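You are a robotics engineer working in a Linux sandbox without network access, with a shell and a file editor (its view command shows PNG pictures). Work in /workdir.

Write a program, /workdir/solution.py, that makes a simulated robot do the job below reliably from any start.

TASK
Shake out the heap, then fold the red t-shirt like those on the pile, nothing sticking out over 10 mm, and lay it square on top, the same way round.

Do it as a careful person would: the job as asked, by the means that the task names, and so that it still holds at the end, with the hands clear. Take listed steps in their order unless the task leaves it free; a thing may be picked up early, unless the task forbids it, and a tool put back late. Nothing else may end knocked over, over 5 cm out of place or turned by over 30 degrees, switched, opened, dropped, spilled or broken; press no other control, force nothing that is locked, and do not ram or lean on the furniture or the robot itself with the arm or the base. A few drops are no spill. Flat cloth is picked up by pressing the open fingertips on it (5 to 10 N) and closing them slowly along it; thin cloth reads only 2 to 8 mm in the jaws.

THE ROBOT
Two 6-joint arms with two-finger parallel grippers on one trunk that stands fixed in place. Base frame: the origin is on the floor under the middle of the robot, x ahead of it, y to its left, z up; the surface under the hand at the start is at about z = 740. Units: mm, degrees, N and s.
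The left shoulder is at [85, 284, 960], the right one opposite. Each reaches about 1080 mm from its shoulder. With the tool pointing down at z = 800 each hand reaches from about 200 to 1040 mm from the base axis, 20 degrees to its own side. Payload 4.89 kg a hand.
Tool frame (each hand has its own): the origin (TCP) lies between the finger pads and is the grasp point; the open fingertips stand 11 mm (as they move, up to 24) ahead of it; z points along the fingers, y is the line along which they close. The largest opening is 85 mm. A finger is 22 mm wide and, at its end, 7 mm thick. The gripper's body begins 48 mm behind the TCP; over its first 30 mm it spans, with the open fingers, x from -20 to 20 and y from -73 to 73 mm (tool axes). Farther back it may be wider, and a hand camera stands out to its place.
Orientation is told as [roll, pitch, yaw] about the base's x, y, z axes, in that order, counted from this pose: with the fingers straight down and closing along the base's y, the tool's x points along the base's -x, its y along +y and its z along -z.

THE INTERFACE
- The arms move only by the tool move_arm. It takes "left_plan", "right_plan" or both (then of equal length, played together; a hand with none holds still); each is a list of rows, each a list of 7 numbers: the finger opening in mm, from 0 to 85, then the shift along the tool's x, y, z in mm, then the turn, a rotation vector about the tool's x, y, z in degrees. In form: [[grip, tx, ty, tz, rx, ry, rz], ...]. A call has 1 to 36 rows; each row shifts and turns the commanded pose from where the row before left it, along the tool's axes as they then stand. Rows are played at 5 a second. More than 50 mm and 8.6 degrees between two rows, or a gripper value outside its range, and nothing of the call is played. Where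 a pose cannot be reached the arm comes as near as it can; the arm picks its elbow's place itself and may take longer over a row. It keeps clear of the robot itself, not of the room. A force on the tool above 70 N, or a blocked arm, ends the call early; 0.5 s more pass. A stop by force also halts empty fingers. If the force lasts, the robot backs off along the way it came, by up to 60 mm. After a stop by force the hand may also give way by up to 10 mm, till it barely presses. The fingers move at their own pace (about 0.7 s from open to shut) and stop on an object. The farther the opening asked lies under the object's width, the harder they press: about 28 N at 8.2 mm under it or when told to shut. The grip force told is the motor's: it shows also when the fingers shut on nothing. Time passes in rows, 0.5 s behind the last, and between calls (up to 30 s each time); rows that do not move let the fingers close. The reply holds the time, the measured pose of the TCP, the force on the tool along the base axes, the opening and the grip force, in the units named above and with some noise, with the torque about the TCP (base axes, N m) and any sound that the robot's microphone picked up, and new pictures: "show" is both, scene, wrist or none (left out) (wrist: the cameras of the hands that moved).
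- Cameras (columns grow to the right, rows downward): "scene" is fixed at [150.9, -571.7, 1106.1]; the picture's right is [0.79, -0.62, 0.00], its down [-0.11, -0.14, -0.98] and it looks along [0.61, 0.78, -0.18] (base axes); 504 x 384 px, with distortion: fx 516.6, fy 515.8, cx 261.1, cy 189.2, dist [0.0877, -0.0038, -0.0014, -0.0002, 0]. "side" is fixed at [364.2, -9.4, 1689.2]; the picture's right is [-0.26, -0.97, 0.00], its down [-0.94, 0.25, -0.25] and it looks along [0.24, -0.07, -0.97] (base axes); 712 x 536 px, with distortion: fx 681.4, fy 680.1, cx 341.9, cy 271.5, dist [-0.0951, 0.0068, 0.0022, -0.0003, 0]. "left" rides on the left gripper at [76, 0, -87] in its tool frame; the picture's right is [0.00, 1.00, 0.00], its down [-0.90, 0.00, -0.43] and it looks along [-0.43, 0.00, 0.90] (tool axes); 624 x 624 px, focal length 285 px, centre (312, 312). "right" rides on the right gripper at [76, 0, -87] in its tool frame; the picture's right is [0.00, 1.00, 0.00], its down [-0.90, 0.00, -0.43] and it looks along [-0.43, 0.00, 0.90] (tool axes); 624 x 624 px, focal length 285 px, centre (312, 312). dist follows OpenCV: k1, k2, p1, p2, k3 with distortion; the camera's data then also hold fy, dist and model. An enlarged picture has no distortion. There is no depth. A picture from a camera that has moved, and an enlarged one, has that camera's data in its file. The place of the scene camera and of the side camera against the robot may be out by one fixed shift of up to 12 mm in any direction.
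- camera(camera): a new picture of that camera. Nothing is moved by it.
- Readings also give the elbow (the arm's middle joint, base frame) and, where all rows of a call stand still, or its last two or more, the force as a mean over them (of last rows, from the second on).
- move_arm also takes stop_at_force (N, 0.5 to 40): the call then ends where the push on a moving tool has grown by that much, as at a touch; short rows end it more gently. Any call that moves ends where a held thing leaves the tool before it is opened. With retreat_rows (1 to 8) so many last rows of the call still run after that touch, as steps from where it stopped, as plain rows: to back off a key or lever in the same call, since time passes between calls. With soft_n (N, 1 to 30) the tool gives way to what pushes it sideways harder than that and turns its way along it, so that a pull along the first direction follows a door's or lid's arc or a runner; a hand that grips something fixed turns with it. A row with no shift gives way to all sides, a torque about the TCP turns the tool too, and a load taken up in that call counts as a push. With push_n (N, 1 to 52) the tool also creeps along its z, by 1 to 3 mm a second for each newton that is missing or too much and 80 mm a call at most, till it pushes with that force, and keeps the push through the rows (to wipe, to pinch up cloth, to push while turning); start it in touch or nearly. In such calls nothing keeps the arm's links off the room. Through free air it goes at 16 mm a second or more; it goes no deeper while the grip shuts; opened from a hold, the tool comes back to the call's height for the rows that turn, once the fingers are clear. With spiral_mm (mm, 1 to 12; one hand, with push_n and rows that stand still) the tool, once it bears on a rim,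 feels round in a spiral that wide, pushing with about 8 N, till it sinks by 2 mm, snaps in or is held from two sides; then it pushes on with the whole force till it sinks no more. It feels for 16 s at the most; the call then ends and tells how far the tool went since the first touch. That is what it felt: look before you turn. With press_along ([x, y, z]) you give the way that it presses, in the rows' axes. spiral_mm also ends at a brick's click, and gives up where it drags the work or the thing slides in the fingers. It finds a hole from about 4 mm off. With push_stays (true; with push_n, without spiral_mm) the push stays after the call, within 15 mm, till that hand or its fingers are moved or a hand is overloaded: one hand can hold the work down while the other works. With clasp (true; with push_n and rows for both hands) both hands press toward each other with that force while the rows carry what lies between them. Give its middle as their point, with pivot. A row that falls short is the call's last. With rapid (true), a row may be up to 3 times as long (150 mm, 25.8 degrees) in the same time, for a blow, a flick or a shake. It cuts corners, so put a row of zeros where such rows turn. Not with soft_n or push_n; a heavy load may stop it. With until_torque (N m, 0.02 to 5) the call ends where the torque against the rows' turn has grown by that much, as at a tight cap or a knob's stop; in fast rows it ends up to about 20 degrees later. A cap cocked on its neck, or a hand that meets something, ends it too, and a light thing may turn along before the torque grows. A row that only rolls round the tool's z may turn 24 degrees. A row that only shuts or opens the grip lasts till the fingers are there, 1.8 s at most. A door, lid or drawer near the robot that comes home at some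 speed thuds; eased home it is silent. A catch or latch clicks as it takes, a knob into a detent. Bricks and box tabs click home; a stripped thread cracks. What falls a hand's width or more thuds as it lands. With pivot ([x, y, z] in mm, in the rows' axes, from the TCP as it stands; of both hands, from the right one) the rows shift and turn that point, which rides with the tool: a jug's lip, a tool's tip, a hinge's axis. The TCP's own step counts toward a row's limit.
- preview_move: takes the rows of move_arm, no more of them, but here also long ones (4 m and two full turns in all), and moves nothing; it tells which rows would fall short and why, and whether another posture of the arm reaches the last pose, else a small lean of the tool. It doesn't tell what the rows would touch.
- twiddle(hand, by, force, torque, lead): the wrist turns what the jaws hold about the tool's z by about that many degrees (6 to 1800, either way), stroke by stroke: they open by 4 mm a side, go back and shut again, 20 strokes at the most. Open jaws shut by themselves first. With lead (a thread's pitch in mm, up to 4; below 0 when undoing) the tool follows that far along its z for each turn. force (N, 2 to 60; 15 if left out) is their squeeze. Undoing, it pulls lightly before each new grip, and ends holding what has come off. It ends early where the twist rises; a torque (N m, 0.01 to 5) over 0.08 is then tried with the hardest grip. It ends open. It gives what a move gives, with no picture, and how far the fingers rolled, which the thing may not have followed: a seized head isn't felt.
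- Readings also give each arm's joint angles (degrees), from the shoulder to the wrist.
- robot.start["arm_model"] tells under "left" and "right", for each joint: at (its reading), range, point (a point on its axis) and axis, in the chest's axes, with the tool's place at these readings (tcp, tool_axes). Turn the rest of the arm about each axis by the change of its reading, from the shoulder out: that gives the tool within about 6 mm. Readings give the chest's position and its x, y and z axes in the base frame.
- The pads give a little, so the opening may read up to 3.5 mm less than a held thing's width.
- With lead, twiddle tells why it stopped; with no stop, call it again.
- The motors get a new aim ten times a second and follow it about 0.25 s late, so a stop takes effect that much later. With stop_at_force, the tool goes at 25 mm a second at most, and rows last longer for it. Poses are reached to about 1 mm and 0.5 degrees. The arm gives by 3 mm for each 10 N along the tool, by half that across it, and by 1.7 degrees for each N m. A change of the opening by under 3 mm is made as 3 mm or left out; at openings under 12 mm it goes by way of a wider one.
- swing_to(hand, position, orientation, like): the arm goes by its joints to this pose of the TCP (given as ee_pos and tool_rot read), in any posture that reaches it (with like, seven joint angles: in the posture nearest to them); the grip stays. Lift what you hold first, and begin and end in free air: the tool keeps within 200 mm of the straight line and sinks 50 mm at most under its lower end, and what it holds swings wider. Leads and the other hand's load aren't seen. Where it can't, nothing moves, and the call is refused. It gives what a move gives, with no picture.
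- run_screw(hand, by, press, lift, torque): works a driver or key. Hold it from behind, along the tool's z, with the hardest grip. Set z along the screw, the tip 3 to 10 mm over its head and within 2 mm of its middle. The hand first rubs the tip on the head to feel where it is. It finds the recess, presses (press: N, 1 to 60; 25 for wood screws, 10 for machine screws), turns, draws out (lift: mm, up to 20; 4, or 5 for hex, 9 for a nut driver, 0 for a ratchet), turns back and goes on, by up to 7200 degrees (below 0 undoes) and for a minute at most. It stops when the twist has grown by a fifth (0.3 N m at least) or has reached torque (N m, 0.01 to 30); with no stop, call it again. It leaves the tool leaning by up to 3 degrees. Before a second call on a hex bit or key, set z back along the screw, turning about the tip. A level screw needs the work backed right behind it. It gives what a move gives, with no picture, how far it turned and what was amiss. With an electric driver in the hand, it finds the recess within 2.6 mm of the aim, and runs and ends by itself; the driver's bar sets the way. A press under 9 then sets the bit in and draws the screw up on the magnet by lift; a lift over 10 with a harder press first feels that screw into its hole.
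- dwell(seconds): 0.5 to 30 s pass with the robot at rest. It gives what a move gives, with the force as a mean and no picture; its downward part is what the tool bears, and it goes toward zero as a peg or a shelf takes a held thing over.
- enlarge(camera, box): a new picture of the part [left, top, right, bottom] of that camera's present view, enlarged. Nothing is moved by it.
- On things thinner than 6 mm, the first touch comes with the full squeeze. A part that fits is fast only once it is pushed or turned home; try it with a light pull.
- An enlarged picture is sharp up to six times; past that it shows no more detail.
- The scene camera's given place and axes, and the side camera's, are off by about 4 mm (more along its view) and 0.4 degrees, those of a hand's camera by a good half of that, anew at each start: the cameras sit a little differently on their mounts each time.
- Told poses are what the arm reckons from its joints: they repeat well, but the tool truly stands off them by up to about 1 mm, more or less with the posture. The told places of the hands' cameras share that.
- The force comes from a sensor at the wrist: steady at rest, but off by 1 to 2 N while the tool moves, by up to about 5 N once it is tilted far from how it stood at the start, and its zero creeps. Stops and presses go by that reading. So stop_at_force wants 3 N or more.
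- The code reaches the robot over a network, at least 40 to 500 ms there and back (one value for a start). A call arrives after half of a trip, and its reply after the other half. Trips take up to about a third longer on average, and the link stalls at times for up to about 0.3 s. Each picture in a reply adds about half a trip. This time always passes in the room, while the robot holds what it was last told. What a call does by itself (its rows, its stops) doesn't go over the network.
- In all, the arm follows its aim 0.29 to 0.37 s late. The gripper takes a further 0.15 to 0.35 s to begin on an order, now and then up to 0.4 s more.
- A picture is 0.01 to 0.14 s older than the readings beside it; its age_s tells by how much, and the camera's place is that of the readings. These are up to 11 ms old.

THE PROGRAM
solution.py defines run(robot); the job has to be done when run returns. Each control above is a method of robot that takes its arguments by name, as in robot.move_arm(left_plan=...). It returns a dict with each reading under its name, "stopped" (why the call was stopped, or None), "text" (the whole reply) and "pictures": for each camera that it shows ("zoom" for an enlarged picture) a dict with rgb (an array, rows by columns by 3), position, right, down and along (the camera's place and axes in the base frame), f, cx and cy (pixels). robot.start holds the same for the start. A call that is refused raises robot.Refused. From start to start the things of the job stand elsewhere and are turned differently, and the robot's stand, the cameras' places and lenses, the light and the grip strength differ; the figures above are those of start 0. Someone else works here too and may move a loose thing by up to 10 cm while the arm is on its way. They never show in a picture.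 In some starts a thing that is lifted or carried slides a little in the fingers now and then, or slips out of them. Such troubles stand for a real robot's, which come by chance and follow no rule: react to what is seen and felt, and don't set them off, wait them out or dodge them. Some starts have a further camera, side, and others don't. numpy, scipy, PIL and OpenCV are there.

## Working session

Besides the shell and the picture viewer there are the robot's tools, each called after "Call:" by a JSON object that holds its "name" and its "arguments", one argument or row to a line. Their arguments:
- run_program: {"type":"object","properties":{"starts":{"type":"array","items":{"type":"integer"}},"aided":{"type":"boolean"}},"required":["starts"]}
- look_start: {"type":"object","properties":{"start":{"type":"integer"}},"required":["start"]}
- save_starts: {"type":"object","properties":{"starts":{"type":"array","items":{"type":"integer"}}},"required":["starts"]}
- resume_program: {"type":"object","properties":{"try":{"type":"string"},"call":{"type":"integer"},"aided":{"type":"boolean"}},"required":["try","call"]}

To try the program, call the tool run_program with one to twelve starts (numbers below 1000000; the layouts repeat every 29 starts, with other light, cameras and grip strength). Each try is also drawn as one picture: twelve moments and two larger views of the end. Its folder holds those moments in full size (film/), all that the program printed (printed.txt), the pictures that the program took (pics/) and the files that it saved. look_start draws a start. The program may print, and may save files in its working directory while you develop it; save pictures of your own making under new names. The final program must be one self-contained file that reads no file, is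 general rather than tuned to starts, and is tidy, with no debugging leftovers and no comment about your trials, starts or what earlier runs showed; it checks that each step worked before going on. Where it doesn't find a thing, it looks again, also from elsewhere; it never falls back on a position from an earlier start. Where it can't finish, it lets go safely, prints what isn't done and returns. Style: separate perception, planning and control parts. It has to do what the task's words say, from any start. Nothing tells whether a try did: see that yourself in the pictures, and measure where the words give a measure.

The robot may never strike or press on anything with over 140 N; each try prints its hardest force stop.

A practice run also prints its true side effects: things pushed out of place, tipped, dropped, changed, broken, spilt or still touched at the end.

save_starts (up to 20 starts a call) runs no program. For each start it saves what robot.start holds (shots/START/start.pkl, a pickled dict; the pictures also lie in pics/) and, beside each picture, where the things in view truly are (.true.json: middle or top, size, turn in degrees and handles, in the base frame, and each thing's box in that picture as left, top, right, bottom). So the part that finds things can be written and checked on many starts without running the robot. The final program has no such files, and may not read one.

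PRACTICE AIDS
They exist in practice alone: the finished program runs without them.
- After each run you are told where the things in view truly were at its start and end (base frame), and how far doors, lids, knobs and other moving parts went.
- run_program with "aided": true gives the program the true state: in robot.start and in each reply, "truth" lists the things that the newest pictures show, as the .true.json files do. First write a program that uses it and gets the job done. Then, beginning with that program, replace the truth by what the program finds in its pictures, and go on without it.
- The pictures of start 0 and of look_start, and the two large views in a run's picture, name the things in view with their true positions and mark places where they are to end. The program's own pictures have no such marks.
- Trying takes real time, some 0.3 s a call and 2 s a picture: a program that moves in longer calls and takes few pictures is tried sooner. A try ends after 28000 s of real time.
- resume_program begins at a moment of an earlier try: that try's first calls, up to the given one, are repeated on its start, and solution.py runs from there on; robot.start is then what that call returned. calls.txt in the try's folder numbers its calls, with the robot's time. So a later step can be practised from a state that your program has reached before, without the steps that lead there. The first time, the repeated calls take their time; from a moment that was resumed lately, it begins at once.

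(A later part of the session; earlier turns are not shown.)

View /workdir/dev/end0.png

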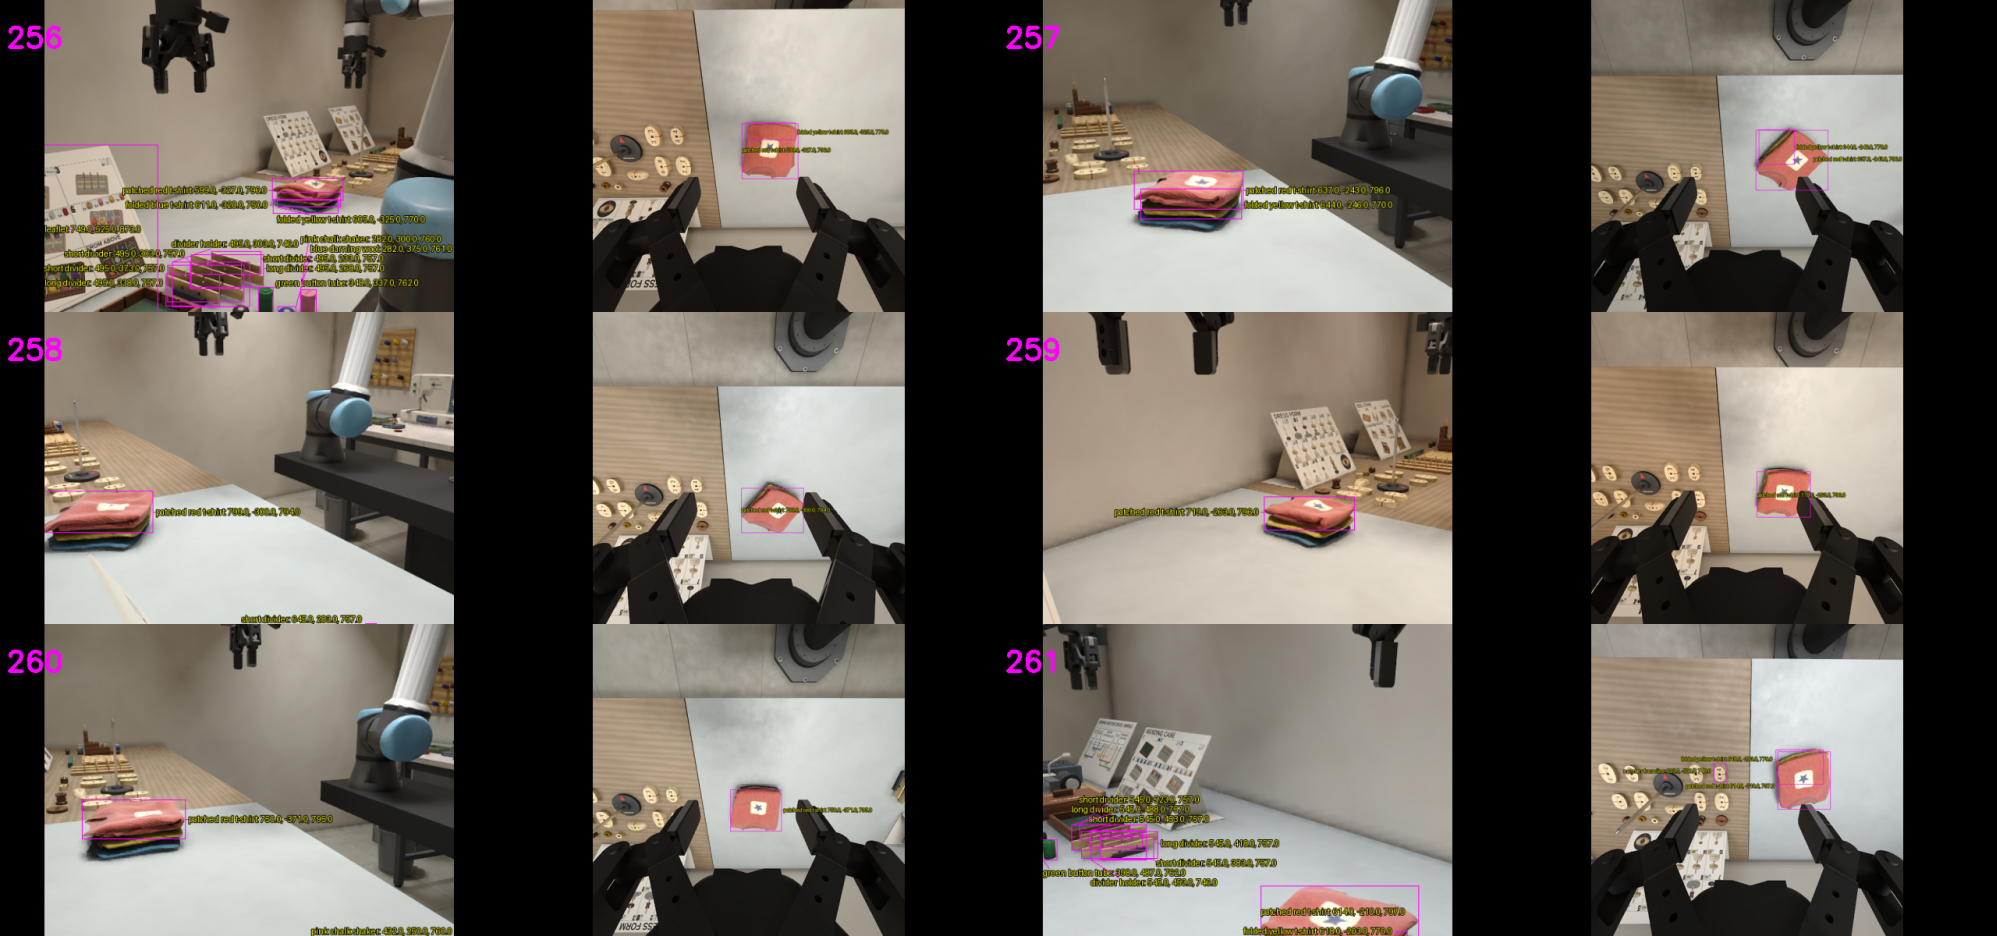

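View /workdir/dev/end1.png

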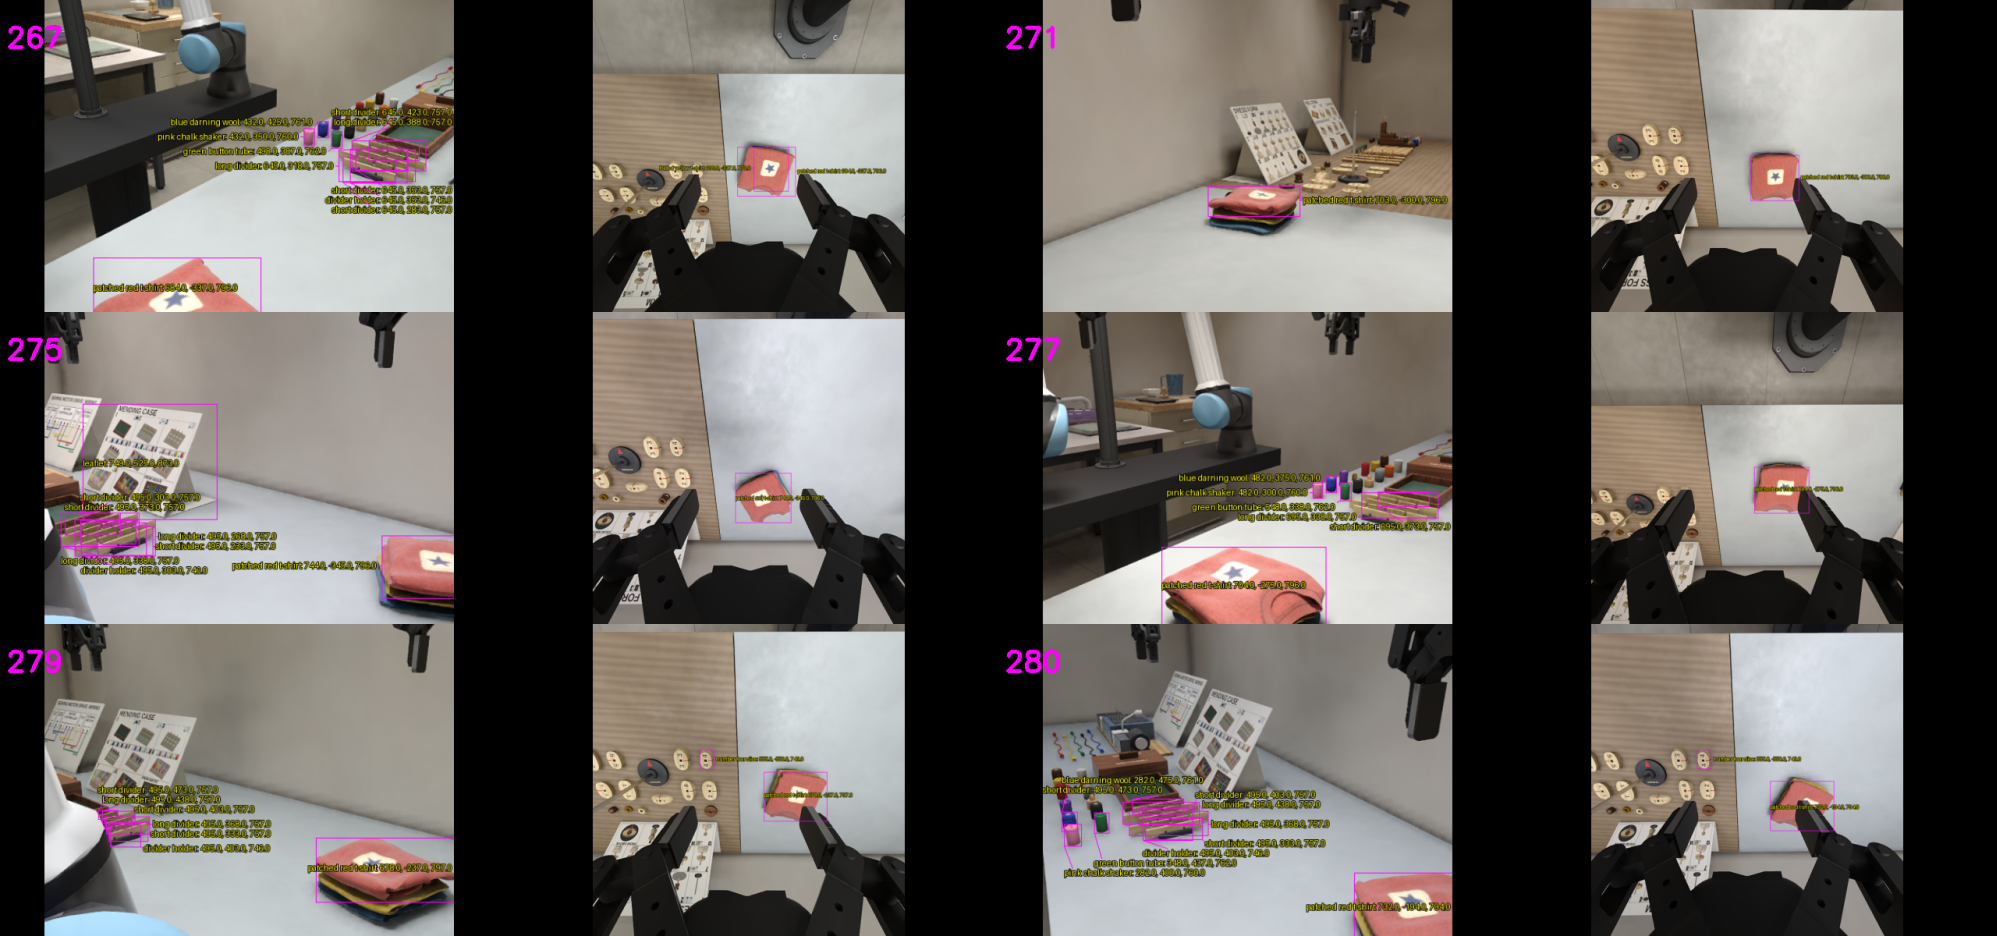

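```bash
cd /workdir && sed -n 1,430p solution.py
```

```text
"""Shake out a crumpled t-shirt, fold it like those on the pile and lay it on top.

The shirt is shaken and spread until it lies flat on its face.  Its sides are folded in and its
hem is folded up.  Both hands then lift the packet by its crease and draw it onto the pile, which
turns it face up.  The hand cameras check every step; a step that went wrong is done again or the
shirt is shaken out anew.

Parts: geometry, arm model, perception, planning, control, task.  Units: mm, degrees, N.
"""
import itertools
from contextlib import suppress
from dataclasses import dataclass, replace

import cv2
import numpy as np
from scipy import ndimage
from scipy.spatial import cKDTree
from scipy.spatial.transform import Rotation

# ======================================================================================
# Geometry
# ======================================================================================

HANDS = ("left", "right")
SIDE = {"left": 1, "right": -1}
UP = np.array([0.0, 0.0, 1.0])
TABLE = 740.0


def toward(angle):
    return np.array([np.cos(np.radians(angle)), np.sin(np.radians(angle))])


def heading(vector):
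    return float(np.degrees(np.arctan2(vector[1], vector[0])))


def length(vector):
    return float(np.linalg.norm(vector))


def unit(vector):
    return np.asarray(vector, float) / max(length(vector), 1e-9)


def wrap(angle, period=360.0):
    return (angle + period / 2) % period - period / 2


def at(xy, z):
    return np.array([xy[0], xy[1], z], float)


def other(hand):
    return HANDS[1 - HANDS.index(hand)]


@dataclass(frozen=True)
class Frame:
    """Axes on the table: u along the angle, v to the left of it."""
    origin: np.ndarray
    angle: float

    @property
    def u(self):
        return toward(self.angle)

    @property
    def v(self):
        return toward(self.angle + 90)

    def world(self, points):
        return self.origin + np.asarray(points, float) @ np.array([self.u, self.v])

    def local(self, points):
        return (np.asarray(points, float) - self.origin) @ np.array([self.u, self.v]).T


def trace(polygon, spacing, smooth=1.0):
    """Evenly spaced points round a polygon, anticlockwise, and their outward normals."""
    polygon = np.asarray(polygon, float)
    if cv2.contourArea(polygon.astype("f4"), True) < 0:
        polygon = polygon[::-1]
    closed = np.vstack([polygon, polygon[:1]])
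    run = np.r_[0, np.cumsum(np.linalg.norm(np.diff(closed, axis=0), axis=1))]
    marks = np.linspace(0, run[-1], max(8, int(run[-1] / spacing)), endpoint=False)
    points = np.stack([np.interp(marks, run, closed[:, k]) for k in (0, 1)], axis=1)
    tangents = ndimage.gaussian_filter1d(points, smooth, axis=0, order=1, mode="wrap")
    tangents /= np.maximum(np.linalg.norm(tangents, axis=1, keepdims=True), 1e-9)
    return points, np.stack([tangents[:, 1], -tangents[:, 0]], axis=1)


def mirrored(half):
    return np.array(list(half) + [(u, -v) for u, v in reversed(half) if v], float)


# The cut of the t-shirt: u runs from the tips of the collar to the hem, v across.
COLLAR, SHOULDER, SLEEVE, HEM = (0, 46), (22, 88), (104, 232), (388, 145)
PATTERN = mirrored([(11, 0), (8, 27), COLLAR, (12, 66), (36, 121), (46, 142), (80, 198), SLEEVE,
                    (177, 184), (166, 147), HEM])


def on_side(landmark, side):
    return np.array([landmark[0], side * landmark[1]], float)


# ======================================================================================
# Arm model
# ======================================================================================

POINTING_DOWN = np.diag([-1.0, 1.0, -1.0])
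FINGERTIP = 24.0
ARM_BASE = {hand: np.array([60.0, 420.0 * SIDE[hand], 960.0]) for hand in HANDS}
UPPER_ARM, FOREARM, WRIST_OFFSET, WRIST_LINK, TOOL_LENGTH = 425.0, 392.0, 134.0, 100.0, 266.0


@dataclass(frozen=True)
class Pose:
    """A hand: place of its shut fingertips, turn about the vertical, lean of the wrist, opening.

    At yaw 0 the fingers close along y.  The lean is a level vector, in degrees, toward the wrist.
    A swift pose is gone to in a single beat.
    """
    tip: np.ndarray
    yaw: float = 0.0
    lean: np.ndarray = (0.0, 0.0)
    grip: float = 0.0
    swift: bool = False

    def axes(self):
        tilt = cv2.Rodrigues(np.radians([-self.lean[1], self.lean[0], 0.0]))[0]
        turn = cv2.Rodrigues(np.radians([0.0, 0.0, self.yaw]))[0]
        return tilt @ turn @ POINTING_DOWN

    def tcp(self):
        return self.tip - FINGERTIP * self.axes()[:, 2]

    def but(self, **changes):
        return replace(self, **changes)

    def shifted(self, shift):
        return replace(self, tip=self.tip + shift)

    def blend(self, goal, part):
        def mix(a, b):
            return np.asarray(a, float) * (1 - part) + np.asarray(b, float) * part
        return goal.but(tip=mix(self.tip, goal.tip), yaw=float(mix(self.yaw, goal.yaw)),
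                        lean=mix(self.lean, goal.lean))


def arm_heading(hand, wrist):
    ray = wrist[:2] - ARM_BASE[hand][:2]
    return heading(ray) + SIDE[hand] * np.degrees(np.arcsin(min(1.0, WRIST_OFFSET / length(ray))))


class Posture:
    """The elbow-up posture of one arm at a pose, and what it has to spare."""

    def __init__(self, hand, pose):
        axes, base, tip = pose.axes(), ARM_BASE[hand], pose.tip
        along = axes[:, 2]
        wrist = tip - TOOL_LENGTH * along
        bearing = arm_heading(hand, wrist)
        ahead, left = at(toward(bearing), 0), at(toward(bearing + 90), 0)
        link = unit([along[1] * left[2] - along[2] * left[1], along[2] * left[0] - along[0] * left[2],
                     along[0] * left[1] - along[1] * left[0]])
        joint = wrist - WRIST_LINK * link
        out, up = (joint - base) @ ahead, joint[2] - base[2]
        span = np.hypot(out, up)
        cosine = (UPPER_ARM ** 2 + span ** 2 - FOREARM ** 2) / (2 * UPPER_ARM * span)
        rise = np.arctan2(up, out) + np.arccos(np.clip(cosine, -1, 1))
        elbow = base + UPPER_ARM * (np.cos(rise) * ahead + np.sin(rise) * UP)
        forearm_end, inboard = joint + 127 * SIDE[hand] * left, -138 * SIDE[hand] * left
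        knuckles = (22 + pose.grip / 3) * axes[:, 1]
        self.reach = UPPER_ARM + FOREARM - span
        self.bend = np.degrees(np.arccos(np.clip(unit(elbow - base) @ unit(joint - elbow), -1, 1)))
        self.from_trunk = min(length((wrist - base)[:2]) - 280, wrist[0] - 130, tip[0] - 215)
        self.twist = 175 - abs(pose.yaw - bearing)
        self.links = [(tip - 10 * along, tip - 72 * along, 16),
                      (tip - 85 * along - knuckles, tip - 85 * along + knuckles, 20),
                      (tip - 110 * along, wrist - 20 * along, 42),
                      (tip + axes @ [76, 0, -111], tip + axes @ [40, 0, -134], 28),
                      (wrist, joint - 15 * link, 42), (joint, forearm_end, 42), (forearm_end, elbow, 42)]
        self.upper_arm = [(elbow, elbow + inboard, 100), (elbow + inboard, base + inboard, 100)]
        self.above_table = min(min(a[2], b[2]) - radius for a, b, radius in self.links[1:]) - TABLE

    def balls(self, whole=False):
        """Centres and radii of balls that fill the arm from the elbow on, or the whole of it."""
        links, parts = self.links + whole * self.upper_arm, np.linspace(0, 1, 9)[:, None]
        return (np.vstack([a + parts * (b - a) for a, b, _ in links]),
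                np.repeat([radius for _, _, radius in links], len(parts)))

    def gap(self, neighbour):
        (p, r), (q, s) = self.balls(whole=True), neighbour.balls(whole=True)
        return float((np.linalg.norm(p[:, None] - q[None], axis=2) - r[:, None] - s[None]).min())


def within_reach(hand, pose, level_fingers=False, spare=12.0):
    """The same fingertip place, leaning just enough more for the arm to get there.

    With level_fingers the hand leans about the line of its jaws if that will do.
    """
    def slack(candidate):
        posture = Posture(hand, candidate)
        return min(posture.reach, posture.from_trunk) - spare

    if slack(pose) >= 0:
        return pose
    home = unit(ARM_BASE[hand][:2] - pose.tip[:2]) * (1 if Posture(hand, pose).reach < spare else -1)
    lean = np.asarray(pose.lean, float)
    goals = [58 * home, 80 * home]
    if level_fingers:
        across = toward(pose.yaw)
        goals.insert(0, lean + across * (42 * np.sign(across @ home) - lean @ across))
    for goal in goals:
        limit = pose.but(lean=goal)
        if slack(limit) >= 0:
            low, high = 0.0, 1.0
            for _ in range(7):
                middle = (low + high) / 2
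                low, high = (low, middle) if slack(pose.blend(limit, middle)) >= 0 else (middle, high)
            return pose.blend(limit, high)
    return limit


# ======================================================================================
# Perception
# ======================================================================================

class Grid:
    """Cells over the table; rows run along x, columns along y."""

    def __init__(self, low, high, step):
        self.low, self.step = np.asarray(low, float), step
        axes = [np.arange(a, b, step) for a, b in zip(low, high)]
        self.xy = np.stack(np.meshgrid(*axes, indexing="ij"), axis=-1)

    def sample(self, values, points, outside=0.0):
        cells = (np.asarray(points, float) - self.low) / self.step
        return ndimage.map_coordinates(values.astype("f4"), np.moveaxis(cells, -1, 0), order=1, cval=outside)

    def border(self, mask):
        contours = cv2.findContours(mask.astype("u1"), cv2.RETR_EXTERNAL, cv2.CHAIN_APPROX_NONE)[0]
        return self.low + self.step * max(contours, key=cv2.contourArea)[:, 0, ::-1]

    def fill(self, polygon):
        mask = np.zeros(self.xy.shape[:2], "u1")
        cells = (np.asarray(polygon) - self.low) / self.step
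        return cv2.fillPoly(mask, [np.round(cells[:, ::-1]).astype("i4")], 1) > 0

    def depth(self, mask):
        """Distance to the edge of a mask: positive inside, negative outside."""
        inside = cv2.distanceTransform(mask.astype("u1"), cv2.DIST_L2, 5)
        outside = cv2.distanceTransform((~mask).astype("u1"), cv2.DIST_L2, 5)
        return self.step * np.clip(np.where(mask, inside - 0.5, 0.5 - outside), -1000, 1000)


WORKSPACE = Grid((160, -800), (1320, 760), 4.0)


class Photo:
    """A hand camera's picture, balanced so that the table is white."""

    def __init__(self, picture, neighbour=None, jaws_open=True):
        self.place = np.asarray(picture["position"], float)
        self.axes = np.array([picture[key] for key in ("right", "down", "along")], float)
        self.focal, self.centre = picture["f"], np.array([picture["cx"], picture["cy"]], float)
        self.rgb = np.asarray(picture["rgb"], "f4")
        self.clear = np.zeros(self.rgb.shape[:2], "u1")
        self.clear[2:336, 2:-2] = self.clear[336:410, 2:135] = self.clear[336:410, 489:-2] = 1
        self.clear[336:470, 230:395] = jaws_open
        if neighbour is not None:
            self.clear[self.hidden_by(*neighbour.balls())] = 0
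        self.rgb = self.rgb / self.table_colour()

    def hidden_by(self, centres, radii):
        rows, columns = self.clear.shape
        pixels = np.stack(np.meshgrid(np.arange(2, columns, 4), np.arange(2, rows, 4)), axis=-1)
        rays = np.dstack([(pixels - self.centre) / self.focal, np.ones(pixels.shape[:2])]) @ self.axes
        rays /= np.linalg.norm(rays, axis=-1, keepdims=True)
        tangents = np.sqrt(np.maximum(np.sum((centres - self.place) ** 2, axis=1) - (radii + 10) ** 2, 0))
        hidden = (rays @ (centres - self.place).T > tangents).any(axis=-1)
        return cv2.resize(hidden.astype("u1"), (columns, rows), interpolation=cv2.INTER_NEAREST) > 0

    def project(self, points):
        local = (points - self.place) @ self.axes.T
        return self.centre + self.focal * local[..., :2] / np.maximum(local[..., 2:], 1.0), local[..., 2]

    def slant(self, points, z):
        """The tangent of the angle from the vertical under which the camera sees these places."""
        return np.linalg.norm(points - self.place[:2], axis=-1) / (self.place[2] - z)

    def rectify(self, grid, z):
        """The picture as if seen straight from above at height z, and where it is unhidden."""
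        pixels = self.project(np.dstack([grid.xy, np.full(grid.xy.shape[:2], z)]))[0]
        pixels = np.clip(pixels, -10, 2000).astype("f4")
        return (cv2.remap(self.rgb, pixels, None, cv2.INTER_LINEAR, borderMode=cv2.BORDER_REPLICATE) + 0.01,
                cv2.remap(self.clear, pixels, None, cv2.INTER_NEAREST) > 0)

    def table_colour(self):
        colours = self.rgb[::3, ::3][self.clear[::3, ::3] > 0]
        pale = colours[colours.min(axis=1) > 0.72 * colours.max(axis=1)]
        if len(pale) < 200:
            return np.full(3, 200.0, "f4")
        brightness = pale.sum(axis=1)
        return np.median(pale[brightness >= np.median(brightness)], axis=0)


def is_red(rgb):
    red, green, blue = np.moveaxis(rgb, -1, 0)
    return (green < 0.76 * red) & (blue > 0.68 * green) & (blue < 0.8 * red) & (red > 0.2)


def blobs(mask, least):
    """The connected parts of a mask that have at least so many cells."""
    count, labels, stats, _ = cv2.connectedComponentsWithStats(mask.astype("u1"))
    return [labels == k for k in range(1, count) if stats[k, cv2.CC_STAT_AREA] >= least]


def opened(mask, size):
    disc = cv2.getStructuringElement(cv2.MORPH_ELLIPSE, (size, size))
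    return cv2.morphologyEx(mask.astype("u1"), cv2.MORPH_OPEN, disc) > 0


def grown(mask, size):
    return cv2.dilate(mask.astype("u1"), cv2.getStructuringElement(cv2.MORPH_ELLIPSE, (size, size))) > 0


def spot_shirt(photos):
    """The rough middle of the biggest bright red cloth in any of the photos, or None."""
    best, most = None, 0
    for photo in photos:
        rgb, seen = photo.rectify(WORKSPACE, TABLE + 10)
        for blob in blobs(opened(is_red(rgb) & seen, 3), 300):
            red, green, blue = np.median(rgb[blob], axis=0)
            if green < 0.63 * red and blue > 0.8 * green and red > 0.6 and blob.sum() > most:
                points = WORKSPACE.xy[blob]
                best, most = (points.min(axis=0) + points.max(axis=0)) / 2, blob.sum()
    return best


class Cloth:
    """The shirt seen from above: outline, print, and whether all of it was in view.

    Each edge is taken mostly from the camera that looks straightest down on it.
    """

    def __init__(self, photos, middle, z):
        self.z, self.photos = z, photos
        self.grid = grid = Grid(middle - 380, middle + 380, 1.0)
        views = [photo.rectify(grid, z) for photo in photos]
        masks = [opened(is_red(rgb) & seen, 5) for rgb, seen in views]
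        near = np.linalg.norm(grid.xy - middle, axis=-1) < 150
        body = max(blobs(np.any(masks, axis=0), 1), key=lambda blob: (blob & near).sum())
        sights = [np.clip(grid.depth(seen) / 15, 0, 1) for _, seen in views]
        weights = [sight * (np.exp(-(photo.slant(grid.xy, z) / 0.4) ** 2) + 0.01)
                   for sight, photo in zip(sights, photos)]
        depths = [np.clip(grid.depth(ndimage.binary_fill_holes(mask & body) | ~seen & body), -25, 25)
                  for mask, (_, seen) in zip(masks, views)]
        depth = np.sum(np.multiply(weights, depths), axis=0) / (np.sum(weights, axis=0) + 1e-6)
        self.mask = ndimage.binary_fill_holes(max(blobs(ndimage.gaussian_filter(depth, 1.5) > 0.01, 1), key=np.sum))
        self.outline, self.normals = trace(grid.border(self.mask), 2.0, 2.5)
        self.outline = self.outline + 0.5 * self.normals
        self.points = grid.xy[::3, ::3][self.mask[::3, ::3]]
        self.area = float(self.mask.sum())
        self.middle = (self.outline.min(axis=0) + self.outline.max(axis=0)) / 2
        self.whole = bool(grid.sample(np.sum(sights, axis=0), self.outline + 5 * self.normals).min() > 0.5)
        pale = np.any([seen & (rgb[..., 1] > 0.7) & ~is_red(rgb) for rgb, seen in views], axis=0)
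        pale = opened(pale & (grid.depth(self.mask) > 5), 5)
        self.print = grid.xy[pale].mean(axis=0) if pale.sum() > 250 else None

    def farthest(self, direction):
        return self.outline[np.argmax(self.outline @ direction)]

    def edge_along(self, point, outward):
        """Where a ray from a point of the shirt leaves it."""
        ray = point + np.arange(0, 300.0)[:, None] * outward
        inside = np.nonzero(self.grid.sample(self.mask, ray) > 0.5)[0]
        if not len(inside):
            return np.array(point, float)
        gaps = np.nonzero(np.diff(inside) > 3)[0]
        return ray[inside[gaps[0]] if len(gaps) else inside[-1]]

    def half_width(self, frame, u, side):
        """How far the edge lies to one side of the frame's u axis."""
        return side * frame.local(self.edge_along(frame.world((u, 0)), side * frame.v))[1]

    def end(self, frame, v):
        """How far along the frame's u axis the shirt reaches at some v, seen from the hem's half."""
        return frame.local(self.edge_along(frame.world((300, v)), frame.u))[0]


class Fit:
    """The pattern, from some u on, laid over a shirt so that as much of both outlines as possible agrees."""

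    def __init__(self, cloth, beyond=-np.inf):
        points, normals = trace(PATTERN, 5.0)
        self.cloth, self.points, self.normals = cloth, points[points[:, 0] > beyond], normals[points[:, 0] > beyond]
        self.tree = cKDTree(np.hstack([cloth.outline, 18 * cloth.normals]))
        self.frame = max((self.refine(frame) for frame in self.guesses()), key=self.score)
        self.misfit = self.distances(self.frame)[0]

    def guesses(self):
        points, normals = self.cloth.outline[::3], self.cloth.normals[::3]
        low, cell, found = self.cloth.middle - 400, 8.0, []
        for angle in range(0, 360, 5):
            turn = Frame(np.zeros(2), angle)
            mine, theirs = np.nonzero(normals @ turn.world(self.normals).T > 0.95)
            cells = np.clip((points[mine] - turn.world(self.points)[theirs] - low) / cell, 0, 99).astype(int)
            votes = np.bincount(cells[:, 0] * 100 + cells[:, 1], minlength=10000).reshape(100, 100)
            votes = cv2.GaussianBlur(votes.astype("f4"), (0, 0), 0.9)
            peak = np.unravel_index(votes.argmax(), votes.shape)
            found.append((votes.max(), Frame(low + cell * (np.array(peak) + 0.5), angle)))
        return [frame for _, frame in sorted(found, key=lambda item: -item[0])[:24]]

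    def distances(self, frame):
        normals = Frame(np.zeros(2), frame.angle).world(self.normals)
        return self.tree.query(np.hstack([frame.world(self.points), 18 * normals]))

    def refine(self, frame):
        for scale in (20, 16, 12, 10, 10, 10, 10):
            distance, nearest = self.distances(frame)
            weight = 1 / (1 + (distance / scale) ** 2) ** 2
            points, normals = frame.world(self.points), self.cloth.normals[nearest]
            pivot = points.mean(axis=0)
            arms = (points - pivot) / 200
            rows = np.column_stack([normals, arms[:, 0] * normals[:, 1] - arms[:, 1] * normals[:, 0]])
            errors = np.sum((self.cloth.outline[nearest] - points) * normals, axis=1)
            step = np.linalg.solve((rows.T * weight) @ rows + 0.2 * np.eye(3), (rows.T * weight) @ errors)
            turn = np.degrees(step[2] / 200)
```

```bash
cd /workdir && sed -n 431,860p solution.py
```

```text
            frame = Frame(Frame(pivot + step[:2], turn).world(frame.origin - pivot), wrap(frame.angle + turn))
        return frame

    def score(self, frame):
        agreeing = 5.0 * np.exp(-(self.distances(frame)[0] / 14) ** 2).sum()
        covered = grown(self.cloth.grid.fill(frame.world(PATTERN))[::3, ::3], 11)
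        return agreeing - 9 * (self.cloth.mask[::3, ::3] & ~covered).sum() / 100

    def agreement(self, landmark, radius=60.0, tolerance=16.0):
        """The share of the pattern's edge round a landmark that the shirt's edge follows."""
        near = np.linalg.norm(self.points - landmark, axis=1) < radius
        return float(np.mean(self.misfit[near] < tolerance))

    def shows_yoke(self):
        """Whether the collar and the shoulders lie spread out; a wide open shirt needs less proof."""
        shoulders = sum(self.agreement(on_side((36, 121), side), 35) for side in (1, -1))
        if self.cloth.area > 72000:
            return self.agreement((10, 0), 85) > 0.78 and shoulders > 0.95
        return self.agreement((10, 0), 85, tolerance=9) > 0.88 and shoulders > 1.45

    def lies_flat(self):
        """Whether the body is spread out smooth; the sleeves may be turned in."""
        parts = [((HEM[0], 0), 110, 0.8), ((10, 0), 85, 0.75)]
        parts += [(on_side(place, side), 70, 0.6) for side in (1, -1) for place in (HEM, (260, HEM[1]))]
        parts += [(on_side(SHOULDER, side), 30, 0.6) for side in (1, -1)]
        return all(self.agreement(place, radius) >= least for place, radius, least in parts)


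def find_hem(fit):
    """The corners of the hem, if the fit of the shirt's lower end shows it lying bare; else None."""
    cloth, flanks = fit.cloth, [fit.agreement(on_side((320, HEM[1]), side), 45) for side in (1, -1)]
    if np.mean(fit.misfit < 16) < 0.9 or min(flanks) < 0.8:
        return None
    corners = []
    for side in (1, -1):
        expected = fit.frame.world(on_side(HEM, side))
        near = cloth.outline[np.linalg.norm(cloth.outline - expected, axis=1) < 45]
        if not len(near):
            return None
        corners.append(near[np.argmax(near @ (fit.frame.u + side * fit.frame.v))])
    return corners


def find_collar(cloth, angle):
    """A frame between the tips of the collar, u along the shirt at about this angle; None if they don't show."""
    turn = Frame(np.zeros(2), square_up(cloth.outline, cloth.normals, angle)[0].angle)
    local = turn.local(cloth.outline)

    def tip(v):
        near = local[np.abs(local[:, 1] - v) < 22]
        if not len(near):
            return np.array([np.inf, v])
        return np.average(near, axis=0, weights=np.exp((near[:, 0].min() - near[:, 0]) / 1.5))

    first = tip(local[local[:, 0].argmin(), 1])
    second = min((tip(first[1] + 2 * COLLAR[1] * side) for side in (1, -1)), key=lambda point: point[0])
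    return Frame(turn.world((first + second) / 2), turn.angle) if second[0] - first[0] < 16 else None


@dataclass(frozen=True)
class Pile:
    """The top shirt of the pile: a frame at its middle with u toward the collar, its size, top and hue."""
    frame: Frame
    length: float
    width: float
    top: float
    hue: float

    def corners(self):
        return self.frame.world(np.array([self.length, self.width]) / 2 * [(1, 1), (-1, 1), (-1, -1), (1, -1)])

    def distance(self, points):
        """How far these places lie outside the pile."""
        beyond = np.abs(self.frame.local(points)) - np.array([self.length, self.width]) / 2
        return np.linalg.norm(np.maximum(beyond, 0), axis=-1)

    def shows_beside(self, packet):
        """Whether a broad piece of the top shirt lies bare beside the packet on it."""
        grid = packet.cloth.grid
        away = (np.abs(packet.frame.local(grid.xy)) - (packet.length / 2, packet.width / 2)).max(axis=-1) > 22
        views = [photo.rectify(grid, self.top) for photo in packet.cloth.photos]
        bare = np.all([hue_mask(rgb, self.hue) & seen for rgb, seen in views], axis=0)
        return opened(bare & away & (self.distance(grid.xy) < 110), 5).sum() > 250


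class Packet:
    """The folded shirt: a frame at its middle with u toward the collar, and its size."""

    def __init__(self, cloth, angle):
        self.cloth = cloth
        self.frame, (self.length, self.width) = square_up(cloth.outline, cloth.normals, angle)
        self.outline = self.frame.local(cloth.outline)

    def sticking_out(self):
        """How far anything stands out from the three folded edges."""
        u, v = self.outline.T
        worst = 0.0
        for out, along, size in ((v, u, self.length), (-v, u, self.length), (-u, v, self.width)):
            edge = [out[np.abs(along - place) < 3].max() for place in np.linspace(-0.36, 0.36, 15) * size]
            worst = max(worst, out.max() - np.median(edge))
        return worst

    def collar_lead(self):
        """How far the collar stands ahead of the corners beside it, where the hem would show."""
        u, v = self.outline.T
        return u[np.abs(v) < 60].max() - u[np.abs(v) > 68].max(initial=-self.length)

    def faults(self, pile):
        """What keeps it from being folded like the shirts on the pile."""
        checks = {
            "it isn't as long as those on the pile": -12 < self.length - pile.length < 26,
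            "it isn't as wide as those on the pile": -14 < self.width - pile.width < 24,
            "it isn't square": self.cloth.area > 0.83 * self.length * self.width,
            "something sticks out at a side": self.sticking_out() < 9,
            "the hem sticks out beyond the shoulders": self.collar_lead() > -4,
        }
        return [fault for fault, fine in checks.items() if not fine]

    def misplacings(self, pile):
        """What keeps it from lying on the pile as the others do."""
        local = pile.frame.local(self.cloth.outline)
        half = np.array([pile.length, pile.width]) / 2
        edges = np.r_[local.max(axis=0) - half, local.min(axis=0) + half]
        checks = {
            "its front doesn't lie on top": self.cloth.print is not None,
            "it lies askew": abs(wrap(self.frame.angle - pile.frame.angle)) < 7,
            "it lies off the pile's edges": np.abs(edges).max() < 25 and not pile.shows_beside(self),
        }
        return [fault for fault, fine in checks.items() if not fine]


def hue_mask(rgb, hue):
    hsv = cv2.cvtColor(rgb, cv2.COLOR_RGB2HSV)
    return (np.abs(wrap(hsv[..., 0] - hue)) < 11) & (hsv[..., 1] > 0.33) & (hsv[..., 2] > 0.25)


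def spot_pile(photos):
    """Middle and hue of a one-coloured, squarish patch of a folded shirt's size on bare table."""
    best, most = None, 0.0
    for photo in photos:
        rgb, seen = photo.rectify(WORKSPACE, TABLE + 28)
        bare = rgb.min(axis=-1) > 0.8 * rgb.max(axis=-1)
        for hue in range(30, 340, 6):
            for blob in blobs(opened(hue_mask(rgb, hue) & seen, 3), 1200):
                middle, sides, _ = cv2.minAreaRect(WORKSPACE.border(blob).astype("f4"))
                ring = grown(blob, 15) & ~grown(blob, 7)
                filled = blob.sum() * WORKSPACE.step ** 2 / (sides[0] * sides[1])
                if min(sides) > 140 and max(sides) < 250 and filled > 0.8 and seen[grown(blob, 5)].all():
                    score = filled * (bare & seen)[ring].mean()
                    if score > max(most, 0.35):
                        colour = np.median(rgb[blob], axis=0).reshape(1, 1, 3)
                        best, most = (np.array(middle), cv2.cvtColor(colour, cv2.COLOR_RGB2HSV)[0, 0, 0]), score
    return best


def square_up(outline, normals, angle):
    """The angle near the given one that makes most of an outline parallel to the axes."""
    for _ in range(4):
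        off = wrap(np.degrees(np.arctan2(normals[:, 1], normals[:, 0])) - angle, 90)
        angle += np.average(off, weights=np.exp(-(off / 12) ** 2) + 1e-6)
    local = Frame(np.zeros(2), angle).local(outline)
    low, high = local.min(axis=0), local.max(axis=0)
    return Frame(Frame(np.zeros(2), angle).world((low + high) / 2), angle), high - low


def find_pile(photos):
    """Measure the pile in photos from two places; None if it isn't wholly seen in two."""
    spotted = spot_pile(photos)
    if spotted is None:
        return None
    middle, hue = spotted
    grid = Grid(middle - 190, middle + 190, 1.5)

    def silhouette(photo, z):
        rgb, seen = photo.rectify(grid, z)
        parts = blobs(opened(hue_mask(rgb, hue), 5), 8000)
        mask = ndimage.binary_fill_holes(max(parts, key=np.sum)) if parts else None
        return (mask, rgb) if parts and seen[grown(mask, 7)].all() else None

    photos = [photo for photo in photos if silhouette(photo, TABLE + 28)]
    if len(photos) < 2:
        return None
    heights = TABLE + np.array([16.0, 40.0])
    centres = np.array([[grid.xy[(silhouette(photo, z) or silhouette(photo, TABLE + 28))[0]].mean(axis=0)
                         for photo in photos] for z in heights])
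    centres -= centres.mean(axis=1, keepdims=True)
    drift = centres[1] - centres[0]
    level = heights[0] - (heights[1] - heights[0]) * np.sum(centres[0] * drift) / (np.sum(drift ** 2) + 1e-6)
    level = float(np.clip(level, TABLE + 10, TABLE + 70))
    views = [view for view in (silhouette(photo, level) for photo in photos) if view]
    if not views:
        return None
    mask = np.mean([grid.depth(mask) for mask, _ in views], axis=0) > 0
    outline, normals = trace(grid.border(mask), 2.0, 4.0)
    shade = np.log(np.mean([rgb.sum(axis=-1) for _, rgb in views], axis=0))
    start = cv2.minAreaRect(outline.astype("f4"))[2]
    frame, size = max((square_up(outline, normals, start + turn) for turn in (0, 90, 180, 270)),
                      key=lambda box: collar_evidence(grid, mask, shade, *box))
    return Pile(Frame(frame.origin, wrap(frame.angle)), size[0], size[1], level + 12, hue)


def collar_evidence(grid, mask, shade, frame, size):
    """How much the +u end of a folded shirt looks like its collar: a dark rib and sloping shoulders."""
    end = size[0] / 2
    sweep = np.radians(np.linspace(-65, 65, 15))

    def arc(depth):
        return grid.sample(shade, frame.world(np.stack([end - depth * np.cos(sweep), 0.95 * depth * np.sin(sweep)], 1)))

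    rib = max(np.mean(arc(depth + 16) - arc(depth)) for depth in range(46, 66, 3))
    depth = grid.depth(mask)
    tips = grid.sample(depth, frame.world([(end, -46), (end, 46)])).mean()
    between = grid.sample(depth, frame.world([(end, -70), (end, 0), (end, 70)])).mean()
    return 50 * rib + tips - between


def bare_table(photos, start):
    """The cells of the workspace that any photo shows as bare table round a place."""
    free = np.zeros(WORKSPACE.xy.shape[:2], bool)
    distance = np.linalg.norm(WORKSPACE.xy - start, axis=-1)
    for photo in photos:
        rgb, seen = photo.rectify(WORKSPACE, TABLE)
        smooth = cv2.GaussianBlur(np.log(rgb), (0, 0), 0.8)
        slope = np.hypot(cv2.Sobel(smooth, -1, 1, 0), cv2.Sobel(smooth, -1, 0, 1)).max(axis=-1) / 8
        tint = np.abs(smooth - smooth.mean(axis=-1, keepdims=True)).max(axis=-1)
        plain = opened(seen & (tint < 0.055) & (slope < 0.022) & (smooth.mean(axis=-1) > -0.6), 7)
        for blob in blobs(plain, 1200):
            if distance[blob].min() < 260:
                free |= grown(blob, 3)
    return free


def under_shirt(photos, shirt):
    """The cells of the workspace that the shirt at a place hides or shades in any photo."""
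    hidden = np.zeros(WORKSPACE.xy.shape[:2], bool)
    distance = np.linalg.norm(WORKSPACE.xy - shirt, axis=-1)
    for photo in photos:
        rgb, seen = photo.rectify(WORKSPACE, TABLE)
        for blob in blobs(is_red(rgb) & seen, 200):
            if distance[blob].min() < 80:
                hidden |= grown(ndimage.binary_fill_holes(blob), 13)
    return hidden


def occupied(photos):
    """The cells of the workspace where every photo shows something that is neither table nor shirt."""
    votes = []
    for photo in photos:
        rgb, seen = photo.rectify(WORKSPACE, TABLE)
        strange = (rgb.min(axis=-1) < 0.7 * rgb.max(axis=-1)) | (rgb.max(axis=-1) < 0.35)
        votes.append(seen & strange & ~grown(is_red(rgb), 7))
    return opened(np.all(votes, axis=0), 3)


class Room:
    """How far each place on the table is from other things and from the table's edges.

    The cameras tell no heights.  So whatever stands far back, other than the pile, is taken to
    rise steeply, like a stand or a card that leans back.
    """
    FAR_BACK, TALL, STEEPNESS = 420.0, 275.0, 3.0

    def __init__(self, free, pile):
        self.free = free = ~np.any([np.zeros_like(free)] + blobs(~free, 16), axis=0)
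        self.front = np.percentile(WORKSPACE.xy[free][:, 0], 0.3)
        behind_front = WORKSPACE.xy[..., 0] - self.front
        self.table = WORKSPACE.depth(free)
        self.air = WORKSPACE.depth(free | (behind_front < 16))
        self.low = WORKSPACE.depth(free | (behind_front < self.FAR_BACK)
                                   | (np.linalg.norm(WORKSPACE.xy - pile, axis=-1) < 200))

    def updated(self, photos, shirt, pile):
        return Room((self.free | bare_table(photos, shirt)) & ~occupied(photos), pile)

    def on_table(self, points):
        return WORKSPACE.sample(self.table, np.atleast_2d(points), -100.0)

    def over_table(self, points):
        return WORKSPACE.sample(self.air, np.maximum(points, WORKSPACE.low), -100.0)

    def from_tall(self, points):
        return WORKSPACE.sample(self.low, np.maximum(points, WORKSPACE.low))

    def gap(self, posture):
        """How far an arm keeps from the tall things."""
        centres, radii = posture.balls()
        heights = centres[:, 2] - TABLE
        before = self.front + self.FAR_BACK + heights / self.STEEPNESS - centres[:, 0]
        return float((np.max([self.from_tall(centres[:, :2]), heights - self.TALL, before], axis=0) - radii).min())

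    def roomiest(self):
        """The middle of a wide free stretch that both hands reach."""
        worth = np.minimum(self.table, 200) - 0.4 * np.linalg.norm(WORKSPACE.xy - (580, 0), axis=-1)
        return WORKSPACE.xy[np.unravel_index(worth.argmax(), worth.shape)]


def find_cuffs(cloth):
    """Frames at the ends of sleeves that stick out of the shirt, u outward, the clearest first."""
    shape = np.array([(-14, -43), (-8, -43), (-2, -42)] + [(0, v) for v in range(-38, 39, 4)]
                     + [(-2, 42), (-8, 43), (-14, 43)], float)
    steps = np.r_[0, np.cumsum(np.linalg.norm(np.diff(shape, axis=0), axis=1))]
    outline, found = cloth.outline, []
    model = (shape - shape.mean(axis=0)) @ [1, 1j]
    for index, scale in itertools.product(range(len(outline)), (0.92, 1.0, 1.06)):
        points = outline[np.round(index + scale * (steps - steps[-1] / 2) / 2).astype(int) % len(outline)]
        seen = (points - points.mean(axis=0)) @ [1, 1j]
        turn = np.vdot(model, seen)
        error = np.abs(seen - scale * model * turn / abs(turn))
        found.append((np.mean(error ** 4) ** 0.25, Frame(outline[index], np.degrees(np.angle(turn)))))
    cuffs = []
    for error, frame in sorted(found, key=lambda item: item[0]):
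        if error < 2.9 and all(length(frame.origin - cuff.origin) > 60 for cuff in cuffs):
            cuffs.append(frame)
    return cuffs


def has_moved(cloth, photo, point):
    """Whether a close view of a place shows the shirt's edge elsewhere than it was."""
    grid = Grid(point - 45, point + 45, 1.5)
    rgb, seen = photo.rectify(grid, cloth.z)
    depth = cloth.grid.sample(cloth.grid.depth(cloth.mask), grid.xy, -50.0)
    red = opened(is_red(rgb), 3)
    bare = ~ndimage.binary_fill_holes(red)
    return np.sum(seen & (red & (depth < -11) | bare & (depth > 11))) * grid.step ** 2 > 300


# ======================================================================================
# Planning
# ======================================================================================

@dataclass(frozen=True)
class Hold:
    """A pinch across an edge: one finger so deep on the cloth, the other outside.

    On many layers the hand leans outward, so that the outer finger still reaches down.
    """
    edge: np.ndarray
    inward: np.ndarray
    depth: float = 22.0
    opening: float = 32.0
    lean: float = 0.0
    z: float = TABLE + 5

    @property
    def point(self):
        return self.edge + self.depth * self.inward

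    @property
    def drag(self):
        """How the closing fingers draw the whole shirt along."""
        return (2 - self.opening / 2) * self.inward

    @property
    def fingers(self):
        return np.array([self.point, self.point - self.opening * self.inward])

    def pose(self):
        middle = self.point - self.opening / 2 * self.inward
        return Pose(at(middle, self.z), heading(self.inward) - 90, -self.lean * self.inward, self.opening)

    def is_clear(self, room):
        """Whether the fingers stand on the table and keep off the other things on it."""
        return room.on_table(self.fingers).min() > -4 and room.over_table(self.fingers).min() > 16


def assign(tracks, room=None):
    """Share tracks out to the hands.  Returns ({hand: poses}, margin); below 0 it can't be done."""
    options = {}
    for (number, track), hand, flip in itertools.product(enumerate(tracks), HANDS, range(-540, 541, 180)):
        if max(abs(pose.yaw + flip) for pose in track) > 235:
            continue
        poses = [within_reach(hand, pose.but(yaw=pose.yaw + flip), level_fingers=k == 0)
                 for k, pose in enumerate(track)]
        postures = [Posture(hand, pose) for pose in poses]
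        margin = min(min(10 * p.reach, 10 * p.from_trunk, 4 * p.twist, 4 * p.above_table) for p in postures)
        postures += [Posture(hand, within_reach(hand, pose.shifted(80 * UP))) for pose in (poses[0], poses[-1])]
        margin = min([margin] + [room.gap(posture) for posture in postures if room])
        strain = [np.subtract(a.lean, b.lean) for a, b in zip(poses, track)]
        cost = (abs(strain[0] @ toward(poses[0].yaw + 90)) * 4 + length(strain[0]) + length(strain[-1]) / 2
                + abs(poses[0].yaw) / 15)
        options.setdefault((number, hand), []).append((poses, postures, margin, cost))
    best = (-np.inf, {}, -1000.0)
    for hands in itertools.permutations(HANDS, len(tracks)):
        for choice in itertools.product(*[options.get(key, []) for key in enumerate(hands)]):
            margin = min(option[2] for option in choice)
            if len(choice) == 2:
                margin = min([margin] + [a.gap(b) for a, b in zip(choice[0][1], choice[1][1])])
            worth = min(margin, 70) + 5 * min(margin, 10) - sum(option[3] for option in choice)
            if worth > best[0]:
                best = (worth, {hand: option[0] for hand, option in zip(hands, choice)}, margin)
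    return best[1:]


def is_tangled(plan):
    """Whether the arms reach across each other for the cloth and leave little way in and out."""
    if len(plan) < 2:
        return False
    left, right = (plan[hand][0].shifted(80 * UP) for hand in HANDS)
    return left.tip[1] < right.tip[1] - 100 and Posture("left", left).gap(Posture("right", right)) < 60


def passages(here, goals, room):
    """Ways for the empty hands to their goals, over the things on the table and past each other, the safest first.

    A hand without a goal goes out of the way.
    """
    def raised(pose, height):
        return pose.but(tip=at(pose.tip, max(pose.tip[2], TABLE + height)))

    def crowding(keys):
        postures = [[Posture(hand, within_reach(hand, a.blend(b, part), spare=4.0))
                     for a, b in zip([here[hand]] + keys[hand], keys[hand]) for part in np.linspace(0.2, 1, 5)]
                    for hand in HANDS]
        gaps = [left.gap(right) for left, right in zip(*postures)]
        gaps += [room.gap(posture) for posture in itertools.chain(*postures) if room]
        return np.sum(np.maximum(20 - np.array(gaps), 0) ** 2)

    goals = {hand: goals.get(hand) or Pose(at((480, 400 * SIDE[hand]), TABLE + 380), grip=85.0) for hand in HANDS}
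    start = {hand: raised(here[hand], 110) for hand in HANDS}
    halfway = {hand: start[hand].blend(goals[hand], 0.5) for hand in HANDS}
    routes = [{hand: [start[hand], goals[hand]] for hand in HANDS},
              {hand: [start[hand], raised(halfway[hand].shifted([0, 130 * SIDE[hand], 60]), 300), goals[hand]]
               for hand in HANDS},
              {hand: [raised(here[hand], 330), raised(goals[hand], 330), goals[hand]] for hand in HANDS}]
    for first, second in itertools.permutations(HANDS):
        drawn_back = start[first].shifted(at(90 * unit(ARM_BASE[first][:2] - here[first].tip[:2]), 0))
        routes.append({first: [drawn_back] + 3 * [goals[first]],
                       second: 2 * [here[second]] + [start[second], goals[second]]})
    return routes if crowding(routes[0]) == 0 else sorted(routes, key=crowding)
```

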